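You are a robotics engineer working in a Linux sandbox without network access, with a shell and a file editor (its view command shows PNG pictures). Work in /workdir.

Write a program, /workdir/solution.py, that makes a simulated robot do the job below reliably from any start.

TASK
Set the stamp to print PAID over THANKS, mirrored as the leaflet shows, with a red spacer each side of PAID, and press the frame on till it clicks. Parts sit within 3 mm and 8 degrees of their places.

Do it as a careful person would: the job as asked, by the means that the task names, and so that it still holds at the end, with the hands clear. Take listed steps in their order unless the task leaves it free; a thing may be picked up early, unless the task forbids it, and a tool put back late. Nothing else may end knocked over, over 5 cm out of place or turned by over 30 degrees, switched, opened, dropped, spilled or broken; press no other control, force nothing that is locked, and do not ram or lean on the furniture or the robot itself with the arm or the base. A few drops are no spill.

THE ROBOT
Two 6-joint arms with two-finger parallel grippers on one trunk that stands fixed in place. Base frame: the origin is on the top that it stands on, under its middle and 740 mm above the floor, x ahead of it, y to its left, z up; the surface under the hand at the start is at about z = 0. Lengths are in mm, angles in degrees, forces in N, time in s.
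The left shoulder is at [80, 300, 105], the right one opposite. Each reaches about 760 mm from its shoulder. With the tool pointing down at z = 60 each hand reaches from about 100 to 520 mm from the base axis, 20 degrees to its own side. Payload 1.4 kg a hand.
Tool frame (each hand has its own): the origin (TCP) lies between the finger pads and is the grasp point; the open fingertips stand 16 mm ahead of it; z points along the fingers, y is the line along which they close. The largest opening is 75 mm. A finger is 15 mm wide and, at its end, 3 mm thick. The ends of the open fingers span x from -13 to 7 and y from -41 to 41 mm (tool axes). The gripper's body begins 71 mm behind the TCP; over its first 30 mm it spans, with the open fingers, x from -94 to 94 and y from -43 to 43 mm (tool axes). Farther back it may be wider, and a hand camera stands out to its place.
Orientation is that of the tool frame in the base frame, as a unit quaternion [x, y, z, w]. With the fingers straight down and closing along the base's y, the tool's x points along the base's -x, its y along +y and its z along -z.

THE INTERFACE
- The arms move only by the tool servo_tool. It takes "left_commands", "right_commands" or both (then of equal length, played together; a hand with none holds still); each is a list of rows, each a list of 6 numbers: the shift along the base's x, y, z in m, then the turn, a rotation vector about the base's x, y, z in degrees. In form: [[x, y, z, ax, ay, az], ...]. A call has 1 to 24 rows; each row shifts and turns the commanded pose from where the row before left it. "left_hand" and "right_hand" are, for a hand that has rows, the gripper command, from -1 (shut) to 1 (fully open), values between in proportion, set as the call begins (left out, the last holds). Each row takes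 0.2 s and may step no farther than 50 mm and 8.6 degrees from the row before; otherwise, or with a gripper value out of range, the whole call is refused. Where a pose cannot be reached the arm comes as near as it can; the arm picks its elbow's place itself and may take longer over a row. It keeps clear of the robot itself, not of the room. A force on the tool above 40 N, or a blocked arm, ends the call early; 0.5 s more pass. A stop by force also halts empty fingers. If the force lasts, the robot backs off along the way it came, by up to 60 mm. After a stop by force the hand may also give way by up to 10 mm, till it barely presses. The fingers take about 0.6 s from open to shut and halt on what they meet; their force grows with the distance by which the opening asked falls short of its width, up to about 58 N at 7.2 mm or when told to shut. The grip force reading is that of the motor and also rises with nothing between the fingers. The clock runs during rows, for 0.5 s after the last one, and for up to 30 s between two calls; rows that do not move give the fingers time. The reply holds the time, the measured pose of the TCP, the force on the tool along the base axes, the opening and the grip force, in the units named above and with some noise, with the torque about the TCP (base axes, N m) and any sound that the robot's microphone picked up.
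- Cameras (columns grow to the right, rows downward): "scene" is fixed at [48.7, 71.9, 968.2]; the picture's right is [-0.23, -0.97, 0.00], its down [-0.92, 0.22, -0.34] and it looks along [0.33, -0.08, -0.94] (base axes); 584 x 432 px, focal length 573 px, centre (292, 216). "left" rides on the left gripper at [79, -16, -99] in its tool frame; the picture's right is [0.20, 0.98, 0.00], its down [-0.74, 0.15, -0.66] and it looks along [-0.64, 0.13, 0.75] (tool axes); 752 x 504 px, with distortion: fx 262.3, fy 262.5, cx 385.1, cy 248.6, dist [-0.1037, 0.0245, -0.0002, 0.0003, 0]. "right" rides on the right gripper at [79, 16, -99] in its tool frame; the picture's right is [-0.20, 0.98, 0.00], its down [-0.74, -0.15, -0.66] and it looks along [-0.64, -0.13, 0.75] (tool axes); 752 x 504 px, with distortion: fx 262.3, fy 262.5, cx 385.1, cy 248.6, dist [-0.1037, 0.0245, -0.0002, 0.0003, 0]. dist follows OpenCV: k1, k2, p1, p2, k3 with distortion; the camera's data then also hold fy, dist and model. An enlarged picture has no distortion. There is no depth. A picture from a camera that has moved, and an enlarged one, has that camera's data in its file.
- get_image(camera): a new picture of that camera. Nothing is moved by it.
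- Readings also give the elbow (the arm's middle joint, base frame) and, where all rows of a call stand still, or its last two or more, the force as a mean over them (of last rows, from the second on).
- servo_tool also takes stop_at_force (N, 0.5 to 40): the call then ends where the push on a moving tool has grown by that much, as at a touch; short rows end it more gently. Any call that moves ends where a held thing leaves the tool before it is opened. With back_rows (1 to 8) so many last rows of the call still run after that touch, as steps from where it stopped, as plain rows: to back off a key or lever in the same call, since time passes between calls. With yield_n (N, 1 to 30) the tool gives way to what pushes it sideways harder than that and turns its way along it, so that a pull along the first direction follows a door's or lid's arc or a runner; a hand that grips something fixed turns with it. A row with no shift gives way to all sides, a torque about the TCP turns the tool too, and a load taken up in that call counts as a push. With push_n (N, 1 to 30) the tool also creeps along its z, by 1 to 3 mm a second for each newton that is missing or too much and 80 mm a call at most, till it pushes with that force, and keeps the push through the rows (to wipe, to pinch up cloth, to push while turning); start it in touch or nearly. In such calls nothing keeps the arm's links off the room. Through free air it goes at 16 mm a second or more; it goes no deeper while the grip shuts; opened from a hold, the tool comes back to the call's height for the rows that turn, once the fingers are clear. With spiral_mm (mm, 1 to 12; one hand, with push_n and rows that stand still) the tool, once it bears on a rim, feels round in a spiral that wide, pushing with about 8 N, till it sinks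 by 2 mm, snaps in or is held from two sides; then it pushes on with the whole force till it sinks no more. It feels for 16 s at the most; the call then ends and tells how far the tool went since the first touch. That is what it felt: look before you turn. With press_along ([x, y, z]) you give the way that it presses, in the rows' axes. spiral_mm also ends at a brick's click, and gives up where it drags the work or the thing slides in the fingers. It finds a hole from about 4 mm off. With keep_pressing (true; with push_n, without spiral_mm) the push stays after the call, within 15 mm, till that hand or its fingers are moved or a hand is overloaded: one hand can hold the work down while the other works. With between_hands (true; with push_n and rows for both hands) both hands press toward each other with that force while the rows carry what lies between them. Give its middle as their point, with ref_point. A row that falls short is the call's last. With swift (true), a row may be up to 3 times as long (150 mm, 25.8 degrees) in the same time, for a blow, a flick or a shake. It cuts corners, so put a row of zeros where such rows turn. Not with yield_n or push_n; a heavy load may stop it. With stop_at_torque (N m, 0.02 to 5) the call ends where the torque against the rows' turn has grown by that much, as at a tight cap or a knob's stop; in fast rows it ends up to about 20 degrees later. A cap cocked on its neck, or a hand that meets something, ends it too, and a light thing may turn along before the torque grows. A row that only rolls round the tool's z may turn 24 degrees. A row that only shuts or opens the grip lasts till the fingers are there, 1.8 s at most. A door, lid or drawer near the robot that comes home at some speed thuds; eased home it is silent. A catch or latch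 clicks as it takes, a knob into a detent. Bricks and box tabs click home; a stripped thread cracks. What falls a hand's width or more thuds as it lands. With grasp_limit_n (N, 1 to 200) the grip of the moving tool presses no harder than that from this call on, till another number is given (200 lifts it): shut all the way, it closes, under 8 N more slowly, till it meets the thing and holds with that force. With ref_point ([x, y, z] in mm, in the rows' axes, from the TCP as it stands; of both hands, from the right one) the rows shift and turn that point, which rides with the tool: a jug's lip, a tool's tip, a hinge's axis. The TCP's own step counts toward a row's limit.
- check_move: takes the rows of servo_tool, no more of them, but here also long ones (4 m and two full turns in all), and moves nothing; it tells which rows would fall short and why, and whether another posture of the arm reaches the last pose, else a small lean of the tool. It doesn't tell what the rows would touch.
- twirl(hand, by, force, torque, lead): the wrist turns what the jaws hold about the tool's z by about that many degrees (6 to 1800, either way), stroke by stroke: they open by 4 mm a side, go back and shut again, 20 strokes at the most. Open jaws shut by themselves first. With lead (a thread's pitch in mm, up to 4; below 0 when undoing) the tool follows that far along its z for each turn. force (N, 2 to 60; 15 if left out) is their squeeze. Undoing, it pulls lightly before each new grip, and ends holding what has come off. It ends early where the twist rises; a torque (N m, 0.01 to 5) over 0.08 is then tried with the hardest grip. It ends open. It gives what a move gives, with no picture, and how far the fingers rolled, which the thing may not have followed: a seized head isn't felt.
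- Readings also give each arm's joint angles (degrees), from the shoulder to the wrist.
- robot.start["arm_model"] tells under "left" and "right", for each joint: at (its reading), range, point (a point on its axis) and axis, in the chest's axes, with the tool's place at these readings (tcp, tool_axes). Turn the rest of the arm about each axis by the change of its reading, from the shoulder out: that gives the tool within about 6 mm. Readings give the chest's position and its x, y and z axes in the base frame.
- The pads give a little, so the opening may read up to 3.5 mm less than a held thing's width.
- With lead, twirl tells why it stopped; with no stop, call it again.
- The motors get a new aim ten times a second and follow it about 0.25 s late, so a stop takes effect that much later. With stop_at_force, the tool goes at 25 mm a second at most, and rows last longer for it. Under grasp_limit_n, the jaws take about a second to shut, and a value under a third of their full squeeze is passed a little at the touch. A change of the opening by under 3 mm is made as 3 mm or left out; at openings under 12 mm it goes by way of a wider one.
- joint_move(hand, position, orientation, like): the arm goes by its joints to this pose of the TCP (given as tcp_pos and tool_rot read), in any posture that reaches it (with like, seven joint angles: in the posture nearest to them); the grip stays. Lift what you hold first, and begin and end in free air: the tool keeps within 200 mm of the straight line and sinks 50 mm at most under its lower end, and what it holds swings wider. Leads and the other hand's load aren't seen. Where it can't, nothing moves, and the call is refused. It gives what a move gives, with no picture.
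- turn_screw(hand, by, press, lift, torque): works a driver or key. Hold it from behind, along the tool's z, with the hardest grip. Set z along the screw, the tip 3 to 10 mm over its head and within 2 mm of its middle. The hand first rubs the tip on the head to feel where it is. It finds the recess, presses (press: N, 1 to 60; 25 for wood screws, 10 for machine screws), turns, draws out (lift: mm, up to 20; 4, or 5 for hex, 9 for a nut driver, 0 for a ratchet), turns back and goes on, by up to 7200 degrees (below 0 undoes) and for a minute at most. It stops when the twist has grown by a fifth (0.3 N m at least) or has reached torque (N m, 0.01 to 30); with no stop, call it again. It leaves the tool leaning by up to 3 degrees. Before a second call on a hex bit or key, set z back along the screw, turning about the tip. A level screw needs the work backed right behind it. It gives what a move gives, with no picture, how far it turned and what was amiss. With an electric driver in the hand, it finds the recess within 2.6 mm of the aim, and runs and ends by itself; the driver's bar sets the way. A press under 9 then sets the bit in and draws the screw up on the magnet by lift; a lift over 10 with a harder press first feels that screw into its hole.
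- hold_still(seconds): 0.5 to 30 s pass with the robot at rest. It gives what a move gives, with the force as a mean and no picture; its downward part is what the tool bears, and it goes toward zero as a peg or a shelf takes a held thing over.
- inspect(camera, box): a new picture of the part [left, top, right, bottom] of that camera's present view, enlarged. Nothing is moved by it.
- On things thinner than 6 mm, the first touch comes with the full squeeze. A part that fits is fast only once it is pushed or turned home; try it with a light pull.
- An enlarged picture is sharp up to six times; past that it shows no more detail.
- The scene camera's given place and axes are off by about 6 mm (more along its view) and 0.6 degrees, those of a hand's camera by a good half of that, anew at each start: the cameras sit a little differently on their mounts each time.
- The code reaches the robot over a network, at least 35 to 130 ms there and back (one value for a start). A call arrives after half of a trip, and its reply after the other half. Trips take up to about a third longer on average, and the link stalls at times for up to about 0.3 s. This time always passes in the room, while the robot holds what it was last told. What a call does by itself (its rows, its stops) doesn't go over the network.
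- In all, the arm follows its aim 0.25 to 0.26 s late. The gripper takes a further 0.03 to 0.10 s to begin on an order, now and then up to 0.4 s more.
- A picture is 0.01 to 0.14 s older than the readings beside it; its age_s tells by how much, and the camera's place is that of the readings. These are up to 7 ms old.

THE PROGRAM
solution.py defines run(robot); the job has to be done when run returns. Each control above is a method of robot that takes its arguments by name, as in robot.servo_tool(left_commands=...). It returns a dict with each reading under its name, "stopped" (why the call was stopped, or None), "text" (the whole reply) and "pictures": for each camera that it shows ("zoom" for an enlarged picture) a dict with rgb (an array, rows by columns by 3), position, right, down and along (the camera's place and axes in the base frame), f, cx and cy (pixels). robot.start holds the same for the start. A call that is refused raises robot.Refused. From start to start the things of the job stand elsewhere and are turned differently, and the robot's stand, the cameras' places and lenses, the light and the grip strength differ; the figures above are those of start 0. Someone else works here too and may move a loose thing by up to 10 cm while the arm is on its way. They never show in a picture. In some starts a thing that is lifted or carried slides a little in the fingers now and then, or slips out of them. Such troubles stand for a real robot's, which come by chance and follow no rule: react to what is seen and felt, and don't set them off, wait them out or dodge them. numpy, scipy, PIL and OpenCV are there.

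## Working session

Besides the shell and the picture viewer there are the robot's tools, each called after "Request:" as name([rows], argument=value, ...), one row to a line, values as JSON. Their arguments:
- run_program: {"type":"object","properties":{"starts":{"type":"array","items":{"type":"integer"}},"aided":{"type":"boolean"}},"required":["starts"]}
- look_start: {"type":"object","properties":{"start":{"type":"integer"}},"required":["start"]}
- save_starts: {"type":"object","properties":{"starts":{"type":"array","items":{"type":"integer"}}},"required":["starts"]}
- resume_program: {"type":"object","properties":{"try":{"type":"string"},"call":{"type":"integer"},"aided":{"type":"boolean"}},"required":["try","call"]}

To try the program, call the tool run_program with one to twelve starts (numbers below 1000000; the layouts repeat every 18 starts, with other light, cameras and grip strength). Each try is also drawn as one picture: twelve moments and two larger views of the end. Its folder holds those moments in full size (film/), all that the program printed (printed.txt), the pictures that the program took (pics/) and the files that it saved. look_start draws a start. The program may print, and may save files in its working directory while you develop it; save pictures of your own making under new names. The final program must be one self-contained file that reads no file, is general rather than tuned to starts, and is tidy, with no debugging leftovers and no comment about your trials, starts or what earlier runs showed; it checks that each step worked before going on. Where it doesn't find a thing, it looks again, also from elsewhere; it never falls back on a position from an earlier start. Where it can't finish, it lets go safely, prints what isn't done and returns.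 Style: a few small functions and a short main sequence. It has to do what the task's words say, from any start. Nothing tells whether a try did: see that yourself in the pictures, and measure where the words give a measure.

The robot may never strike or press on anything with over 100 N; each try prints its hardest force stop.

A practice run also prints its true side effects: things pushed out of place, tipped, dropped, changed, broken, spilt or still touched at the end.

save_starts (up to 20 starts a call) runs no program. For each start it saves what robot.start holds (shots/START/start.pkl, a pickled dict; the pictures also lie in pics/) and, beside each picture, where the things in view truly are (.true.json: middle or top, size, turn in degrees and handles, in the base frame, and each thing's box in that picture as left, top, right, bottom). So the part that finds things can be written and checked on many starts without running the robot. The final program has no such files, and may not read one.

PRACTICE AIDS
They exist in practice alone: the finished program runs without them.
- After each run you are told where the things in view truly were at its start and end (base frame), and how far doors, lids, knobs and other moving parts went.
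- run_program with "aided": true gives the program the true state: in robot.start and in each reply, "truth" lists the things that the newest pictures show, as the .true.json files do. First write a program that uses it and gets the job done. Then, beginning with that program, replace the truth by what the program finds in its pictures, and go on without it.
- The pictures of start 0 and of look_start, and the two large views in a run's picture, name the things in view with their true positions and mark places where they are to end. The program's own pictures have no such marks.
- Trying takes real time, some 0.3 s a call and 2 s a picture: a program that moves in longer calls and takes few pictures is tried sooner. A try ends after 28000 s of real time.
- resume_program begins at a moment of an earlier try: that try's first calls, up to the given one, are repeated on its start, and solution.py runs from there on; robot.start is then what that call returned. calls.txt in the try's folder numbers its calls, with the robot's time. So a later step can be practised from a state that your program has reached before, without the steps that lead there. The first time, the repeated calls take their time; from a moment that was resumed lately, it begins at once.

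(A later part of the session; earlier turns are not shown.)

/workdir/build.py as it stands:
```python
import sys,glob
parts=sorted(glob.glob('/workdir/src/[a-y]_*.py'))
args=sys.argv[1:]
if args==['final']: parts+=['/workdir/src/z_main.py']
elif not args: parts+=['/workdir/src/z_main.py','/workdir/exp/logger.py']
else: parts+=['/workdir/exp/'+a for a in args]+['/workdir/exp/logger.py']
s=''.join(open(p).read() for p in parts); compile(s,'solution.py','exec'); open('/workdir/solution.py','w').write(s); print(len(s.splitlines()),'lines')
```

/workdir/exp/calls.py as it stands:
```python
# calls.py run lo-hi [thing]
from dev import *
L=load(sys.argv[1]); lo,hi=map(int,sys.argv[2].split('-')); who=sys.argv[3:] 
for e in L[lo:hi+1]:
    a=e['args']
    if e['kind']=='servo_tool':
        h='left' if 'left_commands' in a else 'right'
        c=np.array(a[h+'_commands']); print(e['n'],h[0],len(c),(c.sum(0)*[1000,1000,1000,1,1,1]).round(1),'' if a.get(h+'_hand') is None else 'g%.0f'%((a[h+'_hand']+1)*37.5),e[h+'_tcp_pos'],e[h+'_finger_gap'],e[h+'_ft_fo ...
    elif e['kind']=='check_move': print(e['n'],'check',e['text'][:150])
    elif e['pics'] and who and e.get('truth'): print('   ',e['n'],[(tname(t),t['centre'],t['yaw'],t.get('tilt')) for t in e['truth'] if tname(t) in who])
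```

```bash
cd /workdir && sed -n '/^19[0-9] /,/^420 /p' runs/024_start31/dbg.txt | grep -v -E "align|sink|close|find" | cut -c1-330; echo; sed -n '/^19[0-9] /,/^340 /p' runs/024_start38/dbg.txt | grep -v -E "align|sink|close|find" | head -30| cut -c1-330; echo; grep -A12 "^723 take" runs/024_start45/dbg.txt | cut -c1-200; grep -B3 -A3 "^791 SET" runs/024_start45/dbg.txt | cut -c1-200; cd exp; python calls.py 24:45 780-795 | cut -c1-250
```

```text
194 take right D 282.6 -250.6  11.0 | 1.0
195 SETBACK the right hand has no grip on the D
211 SETBACK the D is not where it was
222 take left unread block 183.9 -76.3  11.2 | -0.0
235 grip   0.5  -0.3   0.3  -0.1   0.0  -0.1 |
238 load unread block   3.2   0.2  14.2 |  -1.7   0.2  -0.4   0.0  -0.3  -0.0 | 0.88 14.1 
245 load unread block   3.2   0.2  14.3 |   0.1  -0.0  -0.0   0.0  -0.1  -0.0 | 0.92 14.1 
268 take left T 276.5 242.9  11.5 | 1.0
268 SETBACK the left arm has no way there
281 take right unread block 256.1 -249.1   7.9 | -0.0
292 grip  -8.0  -0.8  -5.7   0.0  -1.6  -0.7 |
292 SETBACK the right hand did not get down to the unread block
387 things H[341, -236, 11] N[370, -183, 19] L[361, -124, 20] E[318, -66, 19] P[352, -63, 18] spacer[334, -105, 18] A[462, -65, 20] A[416, -88, 18] K[416, -199, 17] frame[505, -179, 11] D[293, -264, 13] unread block[257, -260, 11]* mount[302, 109, 36] S[78, -73, 12] T[281, 255, 12]
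387 SETBACK the left arm has no way there
401 take right D 284.9 -251.1  10.9 | 1.0
411 grip  -0.2  -0.9  -0.3   0.4  -0.1   0.2 |
414 load D   2.3  -0.5  14.9 |  -0.3   0.1   0.7   0.2  -0.1  -0.0 | 0.9 12.2 
421 load D   2.4  -0.4  14.8 |   0.0   0.1   0.1  -0.1  -0.1  -0.0 | 0.92 12.2 
443 take left D 130.7 -18.4  15.2 | 1.0
455 grip  -0.0  -0.7  -0.7  -0.2   0.1  -0.3 |
458 load D   6.5   0.5  17.6 |   1.7   2.2   1.8   0.0  -0.8  -0.0 | 0.85 14.1 
463 load D   6.5   0.3  17.9 |   0.4  -0.1  -0.4  -0.5   1.2  -1.9 | 0.91 14.1 
490 take right unread block 256.0 -249.3   7.1 | -0.0
501 grip   3.0  -1.6  -3.4   0.5   0.4   0.6 |
505 load unread block   1.8  -0.7  19.4 |  -1.0  -0.2  -2.6   1.5   0.3  -2.2 | 0.69 12.6 
511 load unread block   2.0  -0.3  19.0 |  -0.4  -0.4   0.1  -0.3  -2.4  -0.2 | 0.79 12.6 
535 take left unread block 130.7 -26.3  15.7 | -1.0
545 grip   0.6  -0.6   0.3   0.1  -0.1  -0.0 |
548 load unread block   9.6  -0.0  16.4 |  -1.2   0.4   0.1  -0.1   2.8  -0.1 | 0.92 12.2 
555 load unread block   9.3   0.1  16.8 |  -0.1  -0.5   0.2  -0.2  -0.0   0.0 | 0.91 12.2 
577 take left unread block 279.5 346.3   7.9 | -0.0
588 grip   0.9   0.5   1.1   0.1   0.2   0.2 |
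591 load unread block  -1.0   1.5  16.5 |   2.0  -0.0  -3.8  -0.6  -4.3  -2.1 | 0.88 12.6 
598 load unread block   0.8   1.1  14.2 |  -0.2  -0.9   2.8   0.1  -0.0   0.0 | 0.88 12.6 
622 take left I 320.6 307.2  10.2 | 1.0
634 grip   0.5   0.3   0.5   0.3   0.1  -0.1 |
637 load I   3.5   0.3  15.4 |   0.0  -0.7   0.2  -0.0  -0.1  -0.0 | 0.88 14.1 
641 load I   3.5   0.6  15.5 |   0.1   0.4  -0.1   0.8  -0.1   1.4 | 0.82 14.1 
673 take right A 412.8 -97.5  20.2 | 1.0
686 grip  -0.4  -0.0   0.3   0.1  -0.2  -0.2 |
689 load A   6.3  -0.5  15.9 |   1.0  -0.6  -0.2  -0.0  -0.1   0.0 | 0.88 14.1 
695 load A   6.3  -0.4  15.8 |   0.0  -0.1   0.1   0.0   0.0   0.0 | 0.9 14.1 
718 take left A 129.4 -21.3  14.4 | 1.0
730 grip   1.0  -0.5   1.3   0.1   0.2   0.0 |
733 load A   2.8   0.4  14.4 |  -0.2   1.8   0.2   2.1  -0.2   0.1 | 0.92 14.4 
737 load A   2.4   0.6  14.9 |   0.5   0.0  -0.5   0.0   0.3   0.0 | 0.92 14.4 
771 take right P 341.5 -77.0  21.0 | 1.0
781 grip   0.2  -0.5   0.6   0.0  -0.2   0.1 |
784 load P   2.9  -0.4  15.1 |   0.1   0.5   0.1   0.0  -0.2   0.0 | 0.93 14.1 
790 load P   3.1  -0.3  14.8 |   0.1  -0.0   0.3  -0.0   0.3  -0.0 | 0.93 14.1 
813 take left P 129.0  19.9  14.4 | 1.0
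825 grip   1.5  -0.9   1.9   0.4   0.6   0.0 |
828 load P   4.7   0.1  15.1 |   1.1   1.8   1.9  -1.7  -0.5  -0.3 | 0.92 14.1 
832 load P   4.8   0.1  15.2 |   0.1   0.1  -0.1   0.1   0.4  -0.0 | 0.89 14.1 
856 take right spacer 327.4 -114.9  17.8 | 1.0
866 grip   0.3  -1.2   0.1   0.2   0.1   0.2 |
869 load spacer   3.5  -0.3  16.8 |  -0.1  -0.5  -0.0  -0.2   0.0   0.0 | 0.97 12.2 
876 load spacer   3.4  -0.4  16.9 |  -0.1  -0.1  -0.1   0.5   0.0   0.0 | 0.95 12.2 
898 take left spacer 132.3 -20.4  12.3 | 1.0
910 grip  -0.2   0.8   2.0  -0.3   0.1  -0.2 |
913 load spacer   3.6   0.2  15.8 |   0.1  -0.1   1.0  -0.0   0.6  -0.0 | 0.9 14.1 
914 SETBACK the left arm has no way there
923 load spacer   3.6   0.2  15.8 |  -0.0   0.0  -0.1   0.0   0.1  -0.0 | 0.9 14.1 
924 SETBACK the left arm has no way there
933 load spacer   3.6   0.2  15.8 |   0.0  -0.1   0.0   0.0  -0.0  -0.0 | 0.89 14.1 
939 load spacer   3.6   0.2  15.7 |   0.1   0.0   0.0  -0.0   0.0  -0.0 | 0.91 14.1 
961 take left spacer 174.3 108.3  11.0 | 1.0
973 grip   0.8   0.1   1.1   0.0   0.4  -0.0 |
976 load spacer   3.8   0.2  16.9 |  -0.1  -1.4  -0.2  -0.0   0.8  -0.0 | 0.93 14.1 
980 load spacer   3.7   0.2  17.1 |   0.2  -0.2  -0.4   0.0   0.4  -0.0 | 0.92 14.1 
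1008 take left S  64.2 -69.8  18.0 | 1.0
1019 grip  -0.7   0.3   0.9   0.0  -0.0   0.2 |
1022 load S   2.0   0.3  18.9 |   0.1   0.5   1.0  -0.1  -0.0  -0.0 | 0.95 12.2 
1030 load S   2.1   0.3  18.8 |   0.1  -0.0   0.2   0.0  -0.0  -0.0 | 0.96 12.2 
1054 take left S 176.3 104.1  13.2 | 1.0
1065 grip   0.7   0.9   0.0   0.1   0.2   0.1 |
1068 load S   3.0   0.3  15.2 |   0.1  -0.4   1.2  -0.0  -0.5   0.0 | 0.91 14.1 
1072 load S   3.0   0.2  15.2 |   0.0   0.1  -0.3  -0.0  -0.1   0.0 | 0.93 14.1 
1096 take right K 413.8 -206.0  19.1 | 1.0
1107 grip   0.1   0.1   0.2   0.1  -0.1  -0.1 |
1110 load K   3.1  -0.4  16.3 |   0.6  -0.4  -0.2   0.0   0.0   0.0 | 0.91 14.1 
1117 load K   3.2  -0.4  16.1 |  -0.2   0.0   0.3   0.0  -0.0  -0.0 | 0.92 14.1 
1140 take left K 132.3 -21.1  14.6 | 1.0
1151 grip  -0.0   1.1  -0.1  -0.4  -0.2  -0.4 |
1154 load K   4.1   0.3  17.9 |  -0.7  -0.5  -0.2  -0.0   0.3  -0.0 | 0.92 14.1 
1158 load K   4.1   0.3  17.9 |  -0.2  -0.1  -0.3   0.0  -0.0  -0.0 | 0.91 14.1 
1186 take right N 362.3 -186.7  20.3 | 1.0
1196 grip   0.2  -0.6   0.5  -0.2   0.1  -0.1 |
1199 load N   3.3  -0.2  13.4 |   0.1  -0.2   3.0  -0.0  -0.3   0.0 | 0.86 14.4 
1205 load N   2.8  -0.5  14.1 |   0.6  -0.2  -0.7  -0.1   0.3   0.0 | 0.88 14.4 
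1227 take left N 131.5 -21.6  14.6 | 1.0
1239 grip   0.3  -0.6   1.2   0.2   0.2   0.2 |
1242 load N   4.0   0.2  14.4 |   0.8  -1.8   1.1  -0.0  -0.2  -0.0 | 0.88 14.1 
1246 load N   4.1   0.3  14.1 |   0.1  -0.2  -0.0  -0.0  -0.1   0.0 | 0.87 14.1 
1272 take right A 457.4 -71.2  18.2 | 1.0
1283 grip  -0.6   0.1  -0.9   0.2  -0.2   0.0 |
1286 load A   5.8  -0.4  18.7 |  -0.2  -0.2  -0.2  -0.0  -0.5  -0.0 | 0.91 14.1 
1292 load A   5.8  -0.3  18.5 |   0.1  -0.1   0.1  -0.0   0.1  -0.0 | 0.92 14.1 
1315 take left A 131.4 -22.5  14.2 | 1.0
1326 grip   0.5  -0.9   0.2   0.2   0.3   0.3 |
1329 load A   3.4   0.2  15.5 |  -0.7   1.8  -0.5   0.1  -0.4  -0.0 | 0.89 14.1 
1333 load A   3.2   0.3  15.7 |   0.2   0.0  -0.6   0.0   0.1  -0.0 | 0.88 14.1 
1361 take right H 330.8 -235.9  11.5 | 1.0
1372 grip   1.2   1.1   2.0  -0.5   0.4   0.2 |
1375 load H   0.7  -0.5  13.2 |   0.3   0.0   1.5  -0.0  -0.5   0.0 | 0.94 14.4 
1381 load H   0.9  -0.4  13.0 |  -0.2   0.1   0.2  -0.0  -0.1   0.0 | 0.93 14.1 
1405 take left H 130.6 -22.2  13.7 | 1.0
1417 grip   1.0   0.5   0.2   0.2   0.0  -0.4 |
1420 load H   3.9   0.4  15.4 |   0.6  -1.3  -0.2  -0.0  -0.0  -0.0 | 0.86 14.1 
1424 load H   4.3   0.3  14.5 |  -0.5  -0.2   0.6   0.0  -0.3  -0.0 | 0.89 14.1 
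1448 take left T 276.0 243.5  11.9 | 1.0
1459 grip  -0.6  -0.2   0.5  -0.1  -0.0   0.0 |
1462 load T   4.6   0.2  15.2 |  -0.7   0.0   0.8   0.0  -0.3  -0.0 | 0.88 14.1 
1466 load T   5.8   0.1  14.2 |  -1.1  -0.2   1.0   0.0   2.6   0.0 | 0.86 14.1 
1490 take right frame 498.6 -181.8  10.8 | 1.0
1501 grip   1.0   0.1   1.2   0.1   0.4  -0.1 |
1504 load frame   2.0  -0.3  13.6 |   0.6  -0.0   0.2  -0.1  -0.5  -0.2 | 0.79 57.0 
1510 load frame   2.0  -0.4  13.8 |  -0.1  -0.1  -0.2  -0.1   0.0  -0.1 | 0.78 57.0 
1533 take left frame 131.6 -22.1   7.1 | 1.0
1545 grip   0.7  -0.9   0.7   0.3   0.4   0.1 |
1548 load frame   3.6   0.3  12.0 |  -0.4  -1.9   0.4  -0.1   0.3   0.2 | 0.85 57.0 
1552 load frame   3.6   0.2  12.0 |   0.1  -0.2   0.0   1.0  -0.1   0.1 | 0.81 57.0 
1567 cap  -1.4  -0.2  20.6  -0.5   0.2  -0.3 |   1.4  -0.8   0.5 |
1569 cap  -0.8  -0.2  17.5  -0.6   0.3  -0.3 |  -0.9   0.8   0.0 |
1571 cap  -0.1   0.1  14.1  -0.8   0.2  -0.3 |   0.3  -1.1   0.6 |
1573 cap  -0.2   0.0  12.1  -0.9   0.2  -0.3 |   0.6  -0.3   1.3 |
1575 cap   0.3   0.4   5.0  -0.6  -0.2  -0.1 |   0.5  -0.1   0.7 |
1576 press 8   0.8   0.3  -0.1  -0.8  -0.4  -0.1 |   0.3  -0.1   7.4 | 
1577 press 16   0.5   0.4  -1.1  -1.0  -1.0   0.0 |   0.7  -0.8  15.7 | 
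1578 press 24   0.4   0.4  -2.0  -1.3  -1.4  -0.1 |   0.5  -0.5  22.6 | 
1579 press 30  -1.3   1.2  -4.3  -1.3  -1.4  -0.1 |  -1.1  -0.2  29.1 | 
1579 SETBACK the frame did not click
1586 load frame   3.6   0.2  11.6 |   0.0   0.2   0.5   0.1   1.3  -0.1 | 0.85 57.0 
1590 load frame   3.6   0.3  11.8 |   0.3   0.1  -0.3   0.1  -0.1  -0.1 | 0.83 57.0 
1599 cap  -1.5   0.2  19.1  -0.1   0.4   0.0 |   0.6  -0.5   0.5 |
1601 cap  -0.6  -0.2  16.0  -0.4  -0.0   0.0 |   0.7   0.4   0.4 |
1603 cap  -0.7  -0.1  12.7  -0.3  -0.4  -0.0 |  -0.4   0.4   1.0 |
1605 cap  -1.2  -0.5   9.3   0.2  -0.0   0.2 |   0.5  -0.3   0.7 |
1607 cap  -0.2  -0.0   4.4  -0.3  -0.5   0.1 |  -0.4   1.1   0.3 |
1608 press 8  -0.6   0.3   1.4  -0.4  -0.5   0.2 |   0.8  -1.0   7.0 | 
1609 press 16  -0.9   0.6  -0.2  -0.6  -1.0   0.0 |   0.7  -0.4  15.9 | snap

200 take right D 152.0 -272.7  12.7 | 1.0
218 grip   5.6   0.0 -23.1  -0.0   0.3   0.1 |
218 SETBACK the right hand did not get down to the D
228 SETBACK the left arm has no way there
240 take left unread block 197.2 -21.5   9.2 | -0.09
255 grip   0.9   0.6   0.6   0.0   0.1   0.1 |
258 load unread block   1.1   0.3  11.9 |   1.6  -0.7  -2.3   1.3   0.0   0.3 | 0.82 14.4 
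264 load unread block   1.8   0.2  11.0 |  -0.9   0.1   0.6  -0.2  -1.8   0.8 | 0.8 14.1 
286 take left unread block 257.5 250.3  29.3 | 0.08
301 grip   4.9  -0.7  -7.4  -0.3   0.4  -0.4 |
301 SETBACK the left hand did not get down to the unread block
314 SETBACK the right arm has no way there
411 things spacer[349, -298, 5]* L[367, -178, 19] K[310, -235, 19] T[303, -198, 19] frame[509, -165, 13] E[312, -121, 19] I[167, -38, 11] A[418, -144, 21] P[427, -204, 20] unread block[546, -270, 8]* H[444, -238, 20] D[152, -271, 13] S[299, -23, -10] mount[294, 82, 35] None[162, 13, 16] unread block[253, 261, 5]*
415 take right unread block 546.3 -268.6   8.4 | 0.0
425 grip  -0.1   1.1  -0.3   0.2  -0.2  -0.1 |
429 load unread block   3.2  -0.3  15.1 |  -0.0  -0.1   0.1   0.6   0.0  -0.0 | 0.87 12.3 
436 load unread block   3.1  -0.1  15.2 |   0.2  -0.1   0.1  -0.3   1.0  -0.7 | 0.87 12.3 
460 take left unread block 154.2  54.2  10.3 | -0.05
473 grip   0.8  -0.5   1.0   0.1   0.2   0.1 |
476 load unread block   3.0   0.2  14.2 |  -0.4  -0.3   0.2   0.3  -0.7  -0.4 | 0.88 12.3 
483 load unread block   3.0   0.2  14.2 |   0.0  -0.0  -0.0  -0.1  -0.0   0.0 | 0.86 12.3 
504 take left N 269.7 356.5  11.4 | 1.0
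510 take right D 151.9 -272.9  12.6 | 1.0
531 grip   0.2   1.0   0.2  -0.1   0.3   0.1 |
534 load D   2.4  -0.1  18.9 |   0.5  -0.0  -0.1   0.2  -0.1  -0.0 | 0.91 12.3 
540 load D   2.9   0.0  18.1 |  -0.1  -0.1   0.9   0.1  -0.0   0.0 | 0.92 12.0 
565 take left D 169.4 -84.7  16.1 | 1.0
577 grip   0.2   0.7   1.3  -0.2   0.3  -0.2 |
580 load D   4.1   0.3  13.5 |   0.2  -0.1   1.6  -0.0  -0.7   0.0 | 0.91 14.1 
584 load D   4.2   0.2  13.5 |   1.6  -0.3   0.2  -0.0  -0.2   0.0 | 0.91 14.1 

723 take left A 275.2 349.5  10.7 | 1.0
791 SETBACK the left arm has no way there
801 things L[316, -76, 19] frame[437, -50, 13] N[433, 62, 19] H[404, -171, 19] K[285, -167, 20] S[32, -158, 13] E[250, -28, 29] T[170, 48, 21] mount[280, 185, 35] A[278, 347, 11]
805 take right S  30.7 -158.6  14.4 | 1.0
815 grip  -0.4  -0.1  -0.3  -0.0   0.1  -0.3 |
818 load S   3.5  -0.3  16.0 |   0.2  -0.8   0.6  -0.1  -0.2   0.0 | 0.93 14.1 
825 load S   3.4  -0.3  16.0 |   0.1  -0.0  -0.0  -0.0  -0.1   0.0 | 0.93 14.1 
845 take left S 325.4   3.4  22.5 | 1.0
857 grip   0.1  -0.6   1.4  -0.1  -0.2   0.1 |
860 load S   1.9   0.4  16.4 |   1.1  -0.2  -1.9  -2.9   1.2  -0.8 | 0.92 14.7 
864 load S   2.3   0.3  15.8 |  -0.4  -0.7   0.7   0.0  -0.2  -0.0 | 0.95 14.5 
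867 align   2.5  -0.4  -0.5   0.5  -0.5   0.3 |  -0.2   0.6  -0.4 |
869 align  -0.4  -0.4   0.3   0.4   0.3   0.2 |   0.4  -0.1   0.4 |
695 load unread block   2.6   0.3  14.3 |  -1.2  -0.2   0.1   0.6  -0.8   0.2 | 0.84 14.1 
702 load unread block   2.6   0.3  14.3 |  -0.1  -0.1  -0.1   0.0  -0.1  -0.0 | 0.88 14.1 
723 take left A 275.2 349.5  10.7 | 1.0
791 SETBACK the left arm has no way there
801 things L[316, -76, 19] frame[437, -50, 13] N[433, 62, 19] H[404, -171, 19] K[285, -167, 20] S[32, -158, 13] E[250, -28, 29] T[170, 48, 21] mount[280, 185, 35] A[278, 347, 11]
805 take right S  30.7 -158.6  14.4 | 1.0
815 grip  -0.4  -0.1  -0.3  -0.0   0.1  -0.3 |
780 l 8 [ -92.5 -118.3    2.4   -2.6    2.7  -29.2] g75 [245.2, 64.1, 110.3] 75.0 [0.1, -0.9, 1.0]  
785 check every row is in reach
786 l 11 [-141.    71.6   -0.1  -11.2   -9.4  -22.8] g75 [105.1, 136.4, 110.4] 75.0 [-0.5, 0.2, 0.1]  
790 check left hand would fall short: row 13, 14 (row 13: the arm would meet the robot's body; short by 11.0 mm and 3.0 degrees; another posture of the arm reac
791 check left hand would fall short: row 14, 15 (row 14: the arm would meet the robot's body; short by 11.0 mm and 3.0 degrees; another posture of the arm reac
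792 check every row is in reach
793 l 10 [77.7 77.4 -0.1 14.4 10.1 40.3] g75 [182.0, 213.4, 109.5] 75.0 [-1.0, -0.2, -0.2]  
```

```bash
cd /workdir && python build.py && python -m pyflakes solution.py 2>/dev/null | head; python -c "import solution" ; rm -f dbg.txt
```

```text
1494 lines
```

Request:
run_program(starts=[57,53,50,59,52,63,51,56,61,54,48,58], aided=true)

```text
start 57: the program ran to its end; ended at 1526 s after 1389 calls; force stops 0; side effects: none; picture: runs/025_start57/film.png
truly, at the start (base frame, mm): stamp mount middle [329.0, 18.0, 18.0], turned 166.0 degrees; blank spacer middle [508.0, -320.0, 19.0], turned 174.0 degrees; letter p block middle [349.0, -190.0, 21.0], turned 70.0 degrees; letter a block middle [430.0, -255.0, 21.0], turned 35.0 degrees; letter i block middle [289.0, -344.0, 13.0], turned -69.0 degrees; letter d block middle [130.0, -335.0, 13.0], turned 53.0 degrees; blank spacer middle [406.0, -52.0, 7.0], turned -85.0 degrees; letter t block middle [76.0, -134.0, 13.0], turned 82.0 degrees; letter h block middle [350.0, -323.0, 21.0], turned 115.0 degrees; letter a block middle [499.0, -102.0, 21.0], turned 22.0 degrees; letter n block middle [452.0, -299.0, 21.0], turned -28.0 degrees; letter k block middle [399.0, -219.0, 21.0], turned -176.0 degrees; letter s block middle [174.0, -88.0, 13.0], turned 60.0 degrees; type frame middle [485.0, -200.0, 13.0], turned -90.0 degrees; letter l block middle [365.0, -228.0, 21.0], turned 176.0 degrees; type board middle [370.0, -200.0, 4.0], turned -90.0 degrees
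truly, at the end (base frame, mm): stamp mount middle [329.0, 18.0, 18.0], turned 166.0 degrees; blank spacer middle [298.0, 42.0, 37.0], turned -14.0 degrees; letter p block middle [352.0, 28.0, 39.0], turned -15.0 degrees; letter a block middle [331.0, 1.0, 39.0], turned -14.0 degrees; letter i block middle [325.0, 35.0, 39.0], turned 166.0 degrees; letter d block middle [312.0, 38.0, 39.0], turned -14.0 degrees; blank spacer middle [366.0, 25.0, 37.0], turned -14.0 degrees; letter t block middle [358.0, -6.0, 39.0], turned -14.0 degrees; letter h block middle [345.0, -2.0, 39.0], turned -14.0 degrees; letter a block middle [339.0, 32.0, 39.0], turned -15.0 degrees; letter n block middle [318.0, 5.0, 39.0], turned 166.0 degrees; letter k block middle [304.0, 9.0, 39.0], turned -14.0 degrees; letter s block middle [291.0, 12.0, 39.0], turned 166.0 degrees; type frame middle [329.0, 18.0, 40.0], turned -14.0 degrees; letter l block middle [364.0, -228.0, 21.0], turned 175.0 degrees; letter e block middle [309.0, -172.0, 21.0], turned -91.0 degrees
Done: the blocks are in and the frame has clicked.
calls 1390 cpu 279

start 53: the program ran to its end; ended at 2047 s after 1728 calls; force stops 0; side effects: none; picture: runs/025_start53/film.png
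truly, at the start (base frame, mm): stamp mount middle [348.0, 37.0, 18.0], turned 5.0 degrees; blank spacer middle [396.0, -309.0, 19.0], turned 48.0 degrees; letter p block middle [433.0, -121.0, 21.0], turned -135.0 degrees; letter a block middle [497.0, -107.0, 21.0], turned 54.0 degrees; letter i block middle [285.0, -135.0, 21.0], turned -45.0 degrees; letter d block middle [120.0, -172.0, 13.0], turned 105.0 degrees; blank spacer middle [340.0, -54.0, 7.0], turned 7.0 degrees; letter t block middle [44.0, -113.0, 13.0], turned -37.0 degrees; letter h block middle [453.0, -76.0, 21.0], turned 106.0 degrees; letter a block middle [511.0, -324.0, 21.0], turned -22.0 degrees; letter n block middle [365.0, -98.0, 21.0], turned 53.0 degrees; letter k block middle [452.0, -344.0, 7.0], turned 22.0 degrees; letter s block middle [224.0, -86.0, 21.0], turned 119.0 degrees; type frame middle [513.0, -224.0, 13.0], turned 65.0 degrees; letter l block middle [365.0, -228.0, 21.0], turned 176.0 degrees; type board middle [370.0, -200.0, 4.0], turned -90.0 degrees
truly, at the end (base frame, mm): stamp mount middle [348.0, 37.0, 18.0], turned 4.0 degrees; blank spacer middle [311.0, 50.0, 37.0], turned -176.0 degrees; letter p block middle [366.0, 54.0, 39.0], turned 4.0 degrees; letter a block middle [352.0, 53.0, 39.0], turned 4.0 degrees; letter i block middle [338.0, 52.0, 39.0], turned 4.0 degrees; letter d block middle [325.0, 51.0, 39.0], turned 4.0 degrees; blank spacer middle [380.0, 55.0, 37.0], turned 4.0 degrees; letter t block middle [383.0, 24.0, 39.0], turned 4.0 degrees; letter h block middle [369.0, 23.0, 39.0], turned -176.0 degrees; letter a block middle [355.0, 22.0, 39.0], turned 4.0 degrees; letter n block middle [341.0, 21.0, 39.0], turned -176.0 degrees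; letter k block middle [327.0, 20.0, 39.0], turned 4.0 degrees; letter s block middle [313.0, 19.0, 39.0], turned -176.0 degrees; type frame middle [348.0, 37.0, 40.0], turned -176.0 degrees; letter l block middle [365.0, -231.0, 21.0], turned 176.0 degrees; letter e block middle [310.0, -176.0, 21.0], turned -91.0 degrees
Done: the blocks are in and the frame has clicked.
calls 1729 cpu 430

start 50: the program ran to its end; ended at 2435 s after 2308 calls; force stops 0; side effects: none; picture: runs/025_start50/film.png
truly, at the start (base frame, mm): stamp mount middle [208.0, 153.0, 18.0], turned 149.0 degrees; blank spacer middle [322.0, -192.0, 19.0], turned -159.0 degrees; letter p block middle [425.0, 52.0, 7.0], turned -164.0 degrees; letter a block middle [283.0, -221.0, 21.0], turned -100.0 degrees; letter i block middle [116.0, -187.0, 13.0], turned 136.0 degrees; letter d block middle [184.0, -166.0, 21.0], turned 76.0 degrees; blank spacer middle [281.0, -126.0, 19.0], turned 109.0 degrees; letter t block middle [129.0, -67.0, 13.0], turned 87.0 degrees; letter h block middle [338.0, -64.0, 21.0], turned -75.0 degrees; letter a block middle [376.0, -221.0, 21.0], turned 111.0 degrees; letter n block middle [446.0, -191.0, 21.0], turned 29.0 degrees; letter k block middle [411.0, -243.0, 7.0], turned -14.0 degrees; letter s block middle [79.0, -69.0, 13.0], turned 1.0 degrees; type frame middle [408.0, -71.0, 13.0], turned -67.0 degrees; stamp leaflet middle [580.0, 193.0, 133.0], turned -89.0 degrees; letter l block middle [315.0, -128.0, 21.0], turned 176.0 degrees
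truly, at the end (base frame, mm): stamp mount middle [207.0, 153.0, 18.0], turned 149.0 degrees; blank spacer middle [246.0, 148.0, 37.0], turned -31.0 degrees; letter p block middle [232.0, 156.0, 39.0], turned -31.0 degrees; letter a block middle [220.0, 163.0, 39.0], turned -31.0 degrees; letter i block middle [208.0, 170.0, 39.0], turned 149.0 degrees; letter d block middle [196.0, 177.0, 39.0], turned -31.0 degrees; blank spacer middle [184.0, 184.0, 37.0], turned 149.0 degrees; letter t block middle [229.0, 122.0, 39.0], turned -31.0 degrees; letter h block middle [217.0, 129.0, 39.0], turned -31.0 degrees; letter a block middle [205.0, 136.0, 39.0], turned -31.0 degrees; letter n block middle [193.0, 143.0, 39.0], turned 149.0 degrees; letter k block middle [181.0, 150.0, 39.0], turned -31.0 degrees; letter s block middle [168.0, 158.0, 39.0], turned 149.0 degrees; type frame middle [354.0, -45.0, 13.0], turned -170.0 degrees; letter l block middle [315.0, -131.0, 21.0], turned 175.0 degrees; type board middle [320.0, -103.0, 4.0], turned -90.0 degrees
Not done: too many steps were needed. Still to go in: frame.
calls 2309 cpu 362

start 59: the program ran to its end; ended at 1356 s after 1305 calls; force stops 0; side effects: none; picture: runs/025_start59/film.png
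truly, at the start (base frame, mm): stamp mount middle [199.0, 235.0, 18.0], turned -32.0 degrees; blank spacer middle [380.0, -137.0, 11.0], turned 153.0 degrees; letter p block middle [162.0, -77.0, 21.0], turned 118.0 degrees; letter a block middle [197.0, -197.0, 8.0], turned -8.0 degrees; letter i block middle [-87.0, 45.0, 13.0], turned 82.0 degrees; letter d block middle [73.0, -58.0, 21.0], turned -21.0 degrees; blank spacer middle [209.0, 69.0, 19.0], turned -177.0 degrees; letter t block middle [87.0, 51.0, 21.0], turned 56.0 degrees; letter h block middle [309.0, -164.0, 21.0], turned 159.0 degrees; letter a block middle [168.0, 68.0, 21.0], turned -175.0 degrees; letter n block middle [266.0, 98.0, 8.0], turned 0.0 degrees; letter k block middle [340.0, -95.0, 21.0], turned 35.0 degrees; letter s block middle [85.0, 16.0, 21.0], turned -13.0 degrees; type frame middle [327.0, -14.0, 13.0], turned 92.0 degrees; stamp leaflet middle [482.0, 212.0, 133.0], turned -90.0 degrees; letter l block middle [215.0, -78.0, 21.0], turned 176.0 degrees
truly, at the end (base frame, mm): stamp mount middle [199.0, 235.0, 18.0], turned -32.0 degrees; blank spacer middle [236.0, 230.0, 37.0], turned -32.0 degrees; letter p block middle [224.0, 238.0, 39.0], turned -32.0 degrees; letter a block middle [196.0, 219.0, 39.0], turned -32.0 degrees; letter i block middle [201.0, 253.0, 39.0], turned 148.0 degrees; letter d block middle [189.0, 260.0, 39.0], turned -32.0 degrees; blank spacer middle [177.0, 268.0, 37.0], turned -32.0 degrees; letter t block middle [220.0, 204.0, 39.0], turned -32.0 degrees; letter h block middle [208.0, 212.0, 39.0], turned -32.0 degrees; letter a block middle [212.0, 245.0, 39.0], turned -32.0 degrees; letter n block middle [184.0, 226.0, 39.0],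 turned 148.0 degrees; letter k block middle [172.0, 234.0, 39.0], turned -32.0 degrees; letter s block middle [160.0, 241.0, 39.0], turned -32.0 degrees; type frame middle [199.0, 235.0, 40.0], turned -32.0 degrees; stamp leaflet middle [482.0, 212.0, 133.0], turned -90.0 degrees; letter l block middle [211.0, -76.0, 21.0], turned 175.0 degrees
Done: the blocks are in and the frame has clicked.
calls 1306 cpu 259

start 52: the program ran to its end; ended at 1747 s after 1648 calls; force stops 0; side effects: none; picture: runs/025_start52/film.png
truly, at the start (base frame, mm): stamp mount middle [352.0, 128.0, 18.0], turned 49.0 degrees; blank spacer middle [407.0, -71.0, 19.0], turned 170.0 degrees; letter p block middle [473.0, 15.0, 21.0], turned -56.0 degrees; letter a block middle [434.0, -29.0, 21.0], turned 39.0 degrees; letter i block middle [198.0, -214.0, 7.0], turned 94.0 degrees; letter d block middle [251.0, -144.0, 21.0], turned 169.0 degrees; blank spacer middle [360.0, 45.0, 7.0], turned -107.0 degrees; letter t block middle [295.0, -217.0, 21.0], turned -97.0 degrees; letter h block middle [507.0, -209.0, 21.0], turned 47.0 degrees; letter a block middle [344.0, -65.0, 21.0], turned 136.0 degrees; letter n block middle [414.0, -126.0, 21.0], turned 51.0 degrees; letter k block middle [326.0, -201.0, 21.0], turned 84.0 degrees; letter s block middle [154.0, -228.0, 13.0], turned 109.0 degrees; type frame middle [510.0, -127.0, 13.0], turned 134.0 degrees; letter l block middle [365.0, -128.0, 21.0], turned 176.0 degrees; stamp leaflet middle [625.0, 253.0, 133.0], turned -89.0 degrees
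truly, at the end (base frame, mm): stamp mount middle [351.0, 128.0, 18.0], turned 49.0 degrees; blank spacer middle [316.0, 111.0, 37.0], turned 49.0 degrees; letter p block middle [353.0, 153.0, 39.0], turned 49.0 degrees; letter a block middle [344.0, 143.0, 39.0], turned 49.0 degrees; letter i block middle [335.0, 132.0, 39.0], turned 49.0 degrees; letter d block middle [326.0, 122.0, 39.0], turned 49.0 degrees; blank spacer middle [363.0, 164.0, 37.0], turned 49.0 degrees; letter t block middle [386.0, 143.0, 39.0], turned 49.0 degrees; letter h block middle [377.0, 133.0, 39.0], turned -131.0 degrees; letter a block middle [367.0, 122.0, 39.0], turned 49.0 degrees; letter n block middle [358.0, 112.0, 39.0], turned -131.0 degrees; letter k block middle [349.0, 101.0, 39.0], turned 49.0 degrees; letter s block middle [340.0, 91.0, 39.0], turned -131.0 degrees; type frame middle [351.0, 128.0, 40.0], turned -131.0 degrees; letter l block middle [363.0, -127.0, 21.0], turned 176.0 degrees; type board middle [368.0, -99.0, 4.0], turned -90.0 degrees
Done: the blocks are in and the frame has clicked.
calls 1649 cpu 329

start 63: the program ran to its end; ended at 1052 s after 1043 calls; force stops 0; side effects: none; picture: runs/025_start63/film.png
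truly, at the start (base frame, mm): stamp mount middle [285.0, 198.0, 18.0], turned 58.0 degrees; blank spacer middle [302.0, -17.0, 19.0], turned 77.0 degrees; letter p block middle [452.0, -138.0, 21.0], turned -35.0 degrees; letter i block middle [80.0, 30.0, 13.0], turned -42.0 degrees; letter d block middle [138.0, -51.0, 13.0], turned -135.0 degrees; blank spacer middle [269.0, 62.0, 19.0], turned -34.0 degrees; letter t block middle [174.0, 55.0, 21.0], turned -75.0 degrees; letter h block middle [402.0, -171.0, 21.0], turned -53.0 degrees; letter a block middle [355.0, -164.0, 21.0], turned 33.0 degrees; letter n block middle [430.0, 61.0, 21.0], turned -165.0 degrees; letter s block middle [33.0, -160.0, 13.0], turned 42.0 degrees; type frame middle [435.0, -50.0, 13.0], turned -90.0 degrees; stamp leaflet middle [570.0, 220.0, 133.0], turned -90.0 degrees; type board middle [320.0, -50.0, 4.0], turned -90.0 degrees; letter e block middle [260.0, -22.0, 21.0], turned -91.0 degrees
truly, at the end (base frame, mm): stamp mount middle [285.0, 198.0, 18.0], turned 58.0 degrees; blank spacer middle [290.0, 235.0, 37.0], turned -122.0 degrees; letter p block middle [282.0, 223.0, 39.0], turned 58.0 degrees; letter a block middle [275.0, 211.0, 39.0], turned 58.0 degrees; letter i block middle [268.0, 199.0, 39.0], turned -122.0 degrees; letter d block middle [260.0, 187.0, 39.0], turned 58.0 degrees; blank spacer middle [253.0, 176.0, 37.0], turned 58.0 degrees; letter t block middle [316.0, 219.0, 39.0], turned 58.0 degrees; letter h block middle [309.0, 207.0, 39.0], turned -122.0 degrees; letter a block middle [301.0, 195.0, 39.0], turned 58.0 degrees; letter n block middle [294.0, 183.0, 39.0], turned -122.0 degrees; letter k block middle [286.0, 171.0, 39.0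], turned 58.0 degrees; letter s block middle [279.0, 159.0, 39.0], turned 58.0 degrees; type frame middle [285.0, 198.0, 40.0], turned -122.0 degrees; letter l block middle [315.0, -78.0, 21.0], turned 176.0 degrees; stamp leaflet middle [570.0, 220.0, 133.0], turned -90.0 degrees
Done: the blocks are in and the frame has clicked.
calls 1044 cpu 193

start 51: the program ran to its end; ended at 1548 s after 1413 calls; force stops 0; side effects: none; picture: runs/025_start51/film.png
truly, at the start (base frame, mm): stamp mount middle [346.0, 146.0, 18.0], turned -14.0 degrees; blank spacer middle [460.0, 16.0, 19.0], turned -116.0 degrees; letter p block middle [383.0, 51.0, 7.0], turned 90.0 degrees; letter a block middle [310.0, -13.0, 21.0], turned 16.0 degrees; letter i block middle [303.0, -246.0, 13.0], turned -62.0 degrees; letter d block middle [40.0, -162.0, 13.0], turned 15.0 degrees; blank spacer middle [326.0, -137.0, 19.0], turned 15.0 degrees; letter t block middle [193.0, -27.0, 7.0], turned -2.0 degrees; letter h block middle [464.0, -67.0, 21.0], turned -40.0 degrees; letter a block middle [424.0, -221.0, 21.0], turned 32.0 degrees; letter n block middle [428.0, -23.0, 21.0], turned 112.0 degrees; letter k block middle [232.0, 21.0, 21.0], turned 8.0 degrees; letter s block middle [158.0, -13.0, 13.0], turned -37.0 degrees; type frame middle [509.0, -154.0, 13.0], turned -127.0 degrees; letter l block middle [365.0, -128.0, 21.0], turned 176.0 degrees; stamp leaflet middle [627.0, 285.0, 133.0], turned -90.0 degrees
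truly, at the end (base frame, mm): stamp mount middle [346.0, 146.0, 18.0], turned -14.0 degrees; blank spacer middle [315.0, 169.0, 37.0], turned 166.0 degrees; letter p block middle [369.0, 156.0, 39.0], turned -14.0 degrees; letter a block middle [356.0, 159.0, 39.0], turned -14.0 degrees; letter i block middle [342.0, 163.0, 39.0], turned -14.0 degrees; letter d block middle [328.0, 166.0, 39.0], turned -14.0 degrees; blank spacer middle [383.0, 152.0, 37.0], turned 166.0 degrees; letter t block middle [376.0, 122.0, 39.0], turned -14.0 degrees; letter h block middle [362.0, 126.0, 39.0], turned -14.0 degrees; letter a block middle [348.0, 129.0, 39.0], turned -14.0 degrees; letter n block middle [335.0, 133.0, 39.0], turned 166.0 degrees; letter k block middle [321.0, 136.0, 39.0], turned -14.0 degrees; letter s block middle [307.0, 140.0, 39.0], turned -14.0 degrees; type frame middle [346.0, 146.0, 40.0], turned -15.0 degrees; letter l block middle [365.0, -128.0, 21.0], turned 176.0 degrees; type board middle [370.0, -100.0, 4.0], turned -90.0 degrees
Done: the blocks are in and the frame has clicked.
calls 1414 cpu 278

start 56: the program ran to its end; ended at 1221 s after 1185 calls; force stops 0; side effects: none; picture: runs/025_start56/film.png
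truly, at the start (base frame, mm): stamp mount middle [293.0, 79.0, 18.0], turned 55.0 degrees; blank spacer middle [419.0, -58.0, 19.0], turned -141.0 degrees; letter p block middle [426.0, -201.0, 21.0], turned 59.0 degrees; letter a block middle [416.0, -141.0, 21.0], turned -171.0 degrees; letter i block middle [165.0, -36.0, 13.0], turned 45.0 degrees; blank spacer middle [346.0, -295.0, 7.0], turned -110.0 degrees; letter t block middle [302.0, -198.0, 21.0], turned -62.0 degrees; letter h block middle [364.0, -220.0, 21.0], turned -12.0 degrees; letter a block middle [198.0, -27.0, 7.0], turned 171.0 degrees; letter n block middle [547.0, -270.0, 8.0], turned -93.0 degrees; letter k block middle [310.0, -234.0, 21.0], turned -83.0 degrees; letter s block middle [301.0, -37.0, 21.0], turned 64.0 degrees; type frame middle [506.0, -166.0, 13.0], turned 175.0 degrees; letter l block middle [365.0, -178.0, 21.0], turned 176.0 degrees; type board middle [370.0, -150.0, 4.0], turned -90.0 degrees; stamp leaflet middle [629.0, 147.0, 133.0], turned -91.0 degrees
truly, at the end (base frame, mm): stamp mount middle [293.0, 79.0, 18.0], turned 55.0 degrees; blank spacer middle [327.0, 99.0, 37.0], turned -126.0 degrees; letter p block middle [294.0, 53.0, 39.0], turned -126.0 degrees; letter a block middle [302.0, 65.0, 39.0], turned -126.0 degrees; letter i block middle [310.0, 76.0, 39.0], turned 54.0 degrees; letter d block middle [319.0, 87.0, 39.0], turned -126.0 degrees; blank spacer middle [286.0, 41.0, 37.0], turned -125.0 degrees; letter t block middle [302.0, -198.0, 21.0], turned -62.0 degrees; letter h block middle [269.0, 71.0, 39.0], turned 55.0 degrees; letter a block middle [277.0, 83.0, 39.0], turned -125.0 degrees; letter n block middle [285.0, 94.0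, 39.0], turned 54.0 degrees; letter k block middle [293.0, 106.0, 39.0], turned -126.0 degrees; letter s block middle [301.0, 117.0, 39.0], turned 54.0 degrees; type frame middle [293.0, 79.0, 40.0], turned -125.0 degrees; letter l block middle [365.0, -178.0, 21.0], turned 176.0 degrees; letter e block middle [310.0, -122.0, 21.0], turned -91.0 degrees
Done: the blocks are in and the frame has clicked.
calls 1186 cpu 213

start 61: the program ran to its end; ended at 1200 s after 1194 calls; force stops 0; side effects: none; picture: runs/025_start61/film.png
truly, at the start (base frame, mm): stamp mount middle [267.0, 72.0, 18.0], turned 92.0 degrees; blank spacer middle [418.0, -139.0, 19.0], turned -92.0 degrees; letter p block middle [474.0, -269.0, 21.0], turned 27.0 degrees; letter a block middle [347.0, -297.0, 7.0], turned 175.0 degrees; letter i block middle [245.0, -293.0, 7.0], turned -23.0 degrees; letter d block middle [202.0, -145.0, 7.0], turned -97.0 degrees; blank spacer middle [433.0, -74.0, 19.0], turned 142.0 degrees; letter t block middle [160.0, -49.0, 13.0], turned 32.0 degrees; letter h block middle [514.0, -228.0, 21.0], turned 167.0 degrees; letter a block middle [471.0, -63.0, 21.0], turned 78.0 degrees; letter n block middle [422.0, -240.0, 21.0], turned -95.0 degrees; letter k block middle [420.0, -298.0, 8.0], turned -170.0 degrees; letter s block middle [273.0, -204.0, 21.0], turned 107.0 degrees; type frame middle [485.0, -150.0, 13.0], turned -90.0 degrees; stamp leaflet middle [544.0, 224.0, 133.0], turned -107.0 degrees; letter l block middle [365.0, -178.0, 21.0], turned 176.0 degrees
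truly, at the end (base frame, mm): stamp mount middle [267.0, 72.0, 18.0], turned 92.0 degrees; blank spacer middle [284.0, 38.0, 37.0], turned -88.0 degrees; letter p block middle [283.0, 52.0, 39.0], turned -88.0 degrees; letter a block middle [183.0, 90.0, 13.0], turned -74.0 degrees; letter i block middle [282.0, 80.0, 39.0], turned 92.0 degrees; letter d block middle [281.0, 94.0, 39.0], turned -88.0 degrees; blank spacer middle [281.0, 108.0, 37.0], turned 92.0 degrees; letter t block middle [160.0, -49.0, 13.0], turned 32.0 degrees; letter h block middle [514.0, -228.0, 21.0], turned 167.0 degrees; letter a block middle [282.0, 66.0, 39.0], turned -88.0 degrees; letter n block middle [422.0, -240.0, 21.0], turned -95.0 degrees; letter k block middle [420.0, -298.0, 8.0], turned -170.0 degrees; letter s block middle [249.0, 107.0, 39.0], turned 93.0 degrees; type frame middle [485.0, -150.0, 13.0], turned -90.0 degrees; letter l block middle [365.0, -178.0, 21.0], turned 175.0 degrees; letter e block middle [310.0, -122.0, 21.0], turned -91.0 degrees
Not done: too many steps were needed. Still to go in: K, N, A, H, T, frame.
calls 1195 cpu 310

start 54: the program ran to its end; ended at 1562 s after 1436 calls; force stops 0; side effects: none; picture: runs/025_start54/film.png
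truly, at the start (base frame, mm): stamp mount middle [336.0, 84.0, 18.0], turned -28.0 degrees; blank spacer middle [388.0, 0.0, 7.0], turned -9.0 degrees; letter p block middle [489.0, 3.0, 7.0], turned -168.0 degrees; letter a block middle [477.0, -249.0, 21.0], turned -79.0 degrees; letter i block middle [263.0, -268.0, 21.0], turned 28.0 degrees; letter d block middle [88.0, -117.0, 13.0], turned 53.0 degrees; blank spacer middle [484.0, -65.0, 19.0], turned 79.0 degrees; letter t block middle [111.0, -45.0, 13.0], turned 151.0 degrees; letter h block middle [408.0, -270.0, 21.0], turned 86.0 degrees; letter a block middle [389.0, -59.0, 21.0], turned 76.0 degrees; letter n block middle [314.0, -183.0, 21.0], turned -108.0 degrees; letter k block middle [341.0, -99.0, 21.0], turned 35.0 degrees; letter s block middle [162.0, -233.0, 13.0], turned 100.0 degrees; type frame middle [454.0, -128.0, 13.0], turned 1.0 degrees; letter l block middle [365.0, -178.0, 21.0], turned 176.0 degrees; type board middle [370.0, -150.0, 4.0], turned -90.0 degrees
truly, at the end (base frame, mm): stamp mount middle [336.0, 84.0, 18.0], turned -28.0 degrees; blank spacer middle [374.0, 82.0, 37.0], turned 152.0 degrees; letter p block middle [361.0, 88.0, 39.0], turned -28.0 degrees; letter a block middle [334.0, 68.0, 39.0], turned -28.0 degrees; letter i block middle [337.0, 102.0, 39.0], turned 152.0 degrees; letter d block middle [324.0, 108.0, 39.0], turned -28.0 degrees; blank spacer middle [312.0, 115.0, 37.0], turned 152.0 degrees; letter t block middle [359.0, 54.0, 39.0], turned -28.0 degrees; letter h block middle [347.0, 61.0, 39.0], turned 152.0 degrees; letter a block middle [349.0, 95.0, 39.0], turned -28.0 degrees; letter n block middle [322.0, 74.0, 39.0], turned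 -28.0 degrees; letter k block middle [310.0, 81.0, 39.0], turned -28.0 degrees; letter s block middle [297.0, 87.0, 39.0], turned 152.0 degrees; type frame middle [336.0, 84.0, 40.0], turned 152.0 degrees; letter l block middle [365.0, -178.0, 21.0], turned 176.0 degrees; letter e block middle [310.0, -122.0, 21.0], turned -91.0 degrees
Done: the blocks are in and the frame has clicked.
calls 1437 cpu 259

start 48: the program ran to its end; ended at 1355 s after 1268 calls; force stops 0; side effects: none; picture: runs/025_start48/film.png
truly, at the start (base frame, mm): stamp mount middle [268.0, 209.0, 18.0], turned -77.0 degrees; blank spacer middle [414.0, -95.0, 19.0], turned 155.0 degrees; letter p block middle [431.0, 17.0, 21.0], turned 139.0 degrees; letter a block middle [334.0, -125.0, 21.0], turned -134.0 degrees; blank spacer middle [543.0, -70.0, 7.0], turned -7.0 degrees; letter h block middle [345.0, 43.0, 8.0], turned 5.0 degrees; letter a block middle [426.0, -182.0, 21.0], turned 80.0 degrees; letter k block middle [485.0, -34.0, 21.0], turned 111.0 degrees; type frame middle [515.0, -169.0, 13.0], turned 154.0 degrees; letter l block middle [365.0, -128.0, 21.0], turned 176.0 degrees; type board middle [370.0, -100.0, 4.0], turned -90.0 degrees; stamp leaflet middle [620.0, 170.0, 133.0], turned -90.0 degrees
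truly, at the end (base frame, mm): stamp mount middle [268.0, 209.0, 18.0], turned -77.0 degrees; blank spacer middle [275.0, 248.0, 37.0], turned -77.0 degrees; letter p block middle [287.0, 193.0, 39.0], turned -77.0 degrees; letter a block middle [284.0, 207.0, 39.0], turned -77.0 degrees; letter i block middle [281.0, 221.0, 39.0], turned -77.0 degrees; letter d block middle [278.0, 234.0, 39.0], turned -77.0 degrees; blank spacer middle [291.0, 180.0, 37.0], turned -77.0 degrees; letter t block middle [260.0, 173.0, 39.0], turned -77.0 degrees; letter h block middle [257.0, 186.0, 39.0], turned -77.0 degrees; letter a block middle [254.0, 200.0, 39.0], turned -77.0 degrees; letter n block middle [251.0, 214.0, 39.0], turned -77.0 degrees; letter k block middle [248.0, 227.0, 39.0], turned -77.0 degrees; letter s block middle [245.0, 241.0, 39.0], turned -77.0 degrees; type frame middle [268.0, 209.0, 40.0], turned -77.0 degrees; letter l block middle [365.0, -129.0, 21.0], turned 176.0 degrees; type board middle [370.0, -101.0, 4.0], turned -90.0 degrees
Done: the blocks are in and the frame has clicked.
calls 1269 cpu 248

start 58: the program ran to its end; ended at 1753 s after 1676 calls; force stops 0; side effects: none; picture: runs/025_start58/film.png
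truly, at the start (base frame, mm): stamp mount middle [350.0, 191.0, 18.0], turned 86.0 degrees; blank spacer middle [457.0, 46.0, 7.0], turned 173.0 degrees; letter p block middle [336.0, -192.0, 21.0], turned 14.0 degrees; letter a block middle [312.0, -23.0, 21.0], turned 58.0 degrees; letter i block middle [222.0, -33.0, 21.0], turned -33.0 degrees; letter d block middle [229.0, -116.0, 21.0], turned 102.0 degrees; blank spacer middle [370.0, -222.0, 19.0], turned 178.0 degrees; letter t block middle [150.0, 0.0, 13.0], turned 91.0 degrees; letter h block middle [504.0, -179.0, 21.0], turned -165.0 degrees; letter a block middle [494.0, -9.0, 21.0], turned 171.0 degrees; letter n block middle [389.0, 3.0, 21.0], turned 9.0 degrees; letter k block middle [410.0, -124.0, 21.0], turned -153.0 degrees; letter s block middle [47.0, -157.0, 13.0], turned 72.0 degrees; type frame middle [485.0, -100.0, 13.0], turned -90.0 degrees; letter l block middle [365.0, -128.0, 21.0], turned 176.0 degrees; type board middle [370.0, -100.0, 4.0], turned -90.0 degrees
truly, at the end (base frame, mm): stamp mount middle [350.0, 191.0, 18.0], turned 86.0 degrees; blank spacer middle [363.0, 156.0, 37.0], turned 85.0 degrees; letter p block middle [364.0, 170.0, 39.0], turned -94.0 degrees; letter a block middle [334.0, 186.0, 39.0], turned -95.0 degrees; letter i block middle [366.0, 198.0, 39.0], turned -94.0 degrees; letter d block middle [367.0, 212.0, 39.0], turned -94.0 degrees; blank spacer middle [368.0, 226.0, 37.0], turned -94.0 degrees; letter t block middle [150.0, 0.0, 13.0], turned 91.0 degrees; letter h block middle [333.0, 172.0, 39.0], turned -94.0 degrees; letter a block middle [365.0, 184.0, 39.0], turned -94.0 degrees; letter n block middle [335.0, 200.0, 39.0],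 turned 85.0 degrees; letter k block middle [336.0, 214.0, 39.0], turned -95.0 degrees; letter s block middle [337.0, 228.0, 39.0], turned -95.0 degrees; type frame middle [350.0, 191.0, 40.0], turned -95.0 degrees; letter l block middle [366.0, -132.0, 21.0], turned 176.0 degrees; type board middle [370.0, -104.0, 4.0], turned -89.0 degrees
Done: the blocks are in and the frame has clicked.
calls 1677 cpu 322
```

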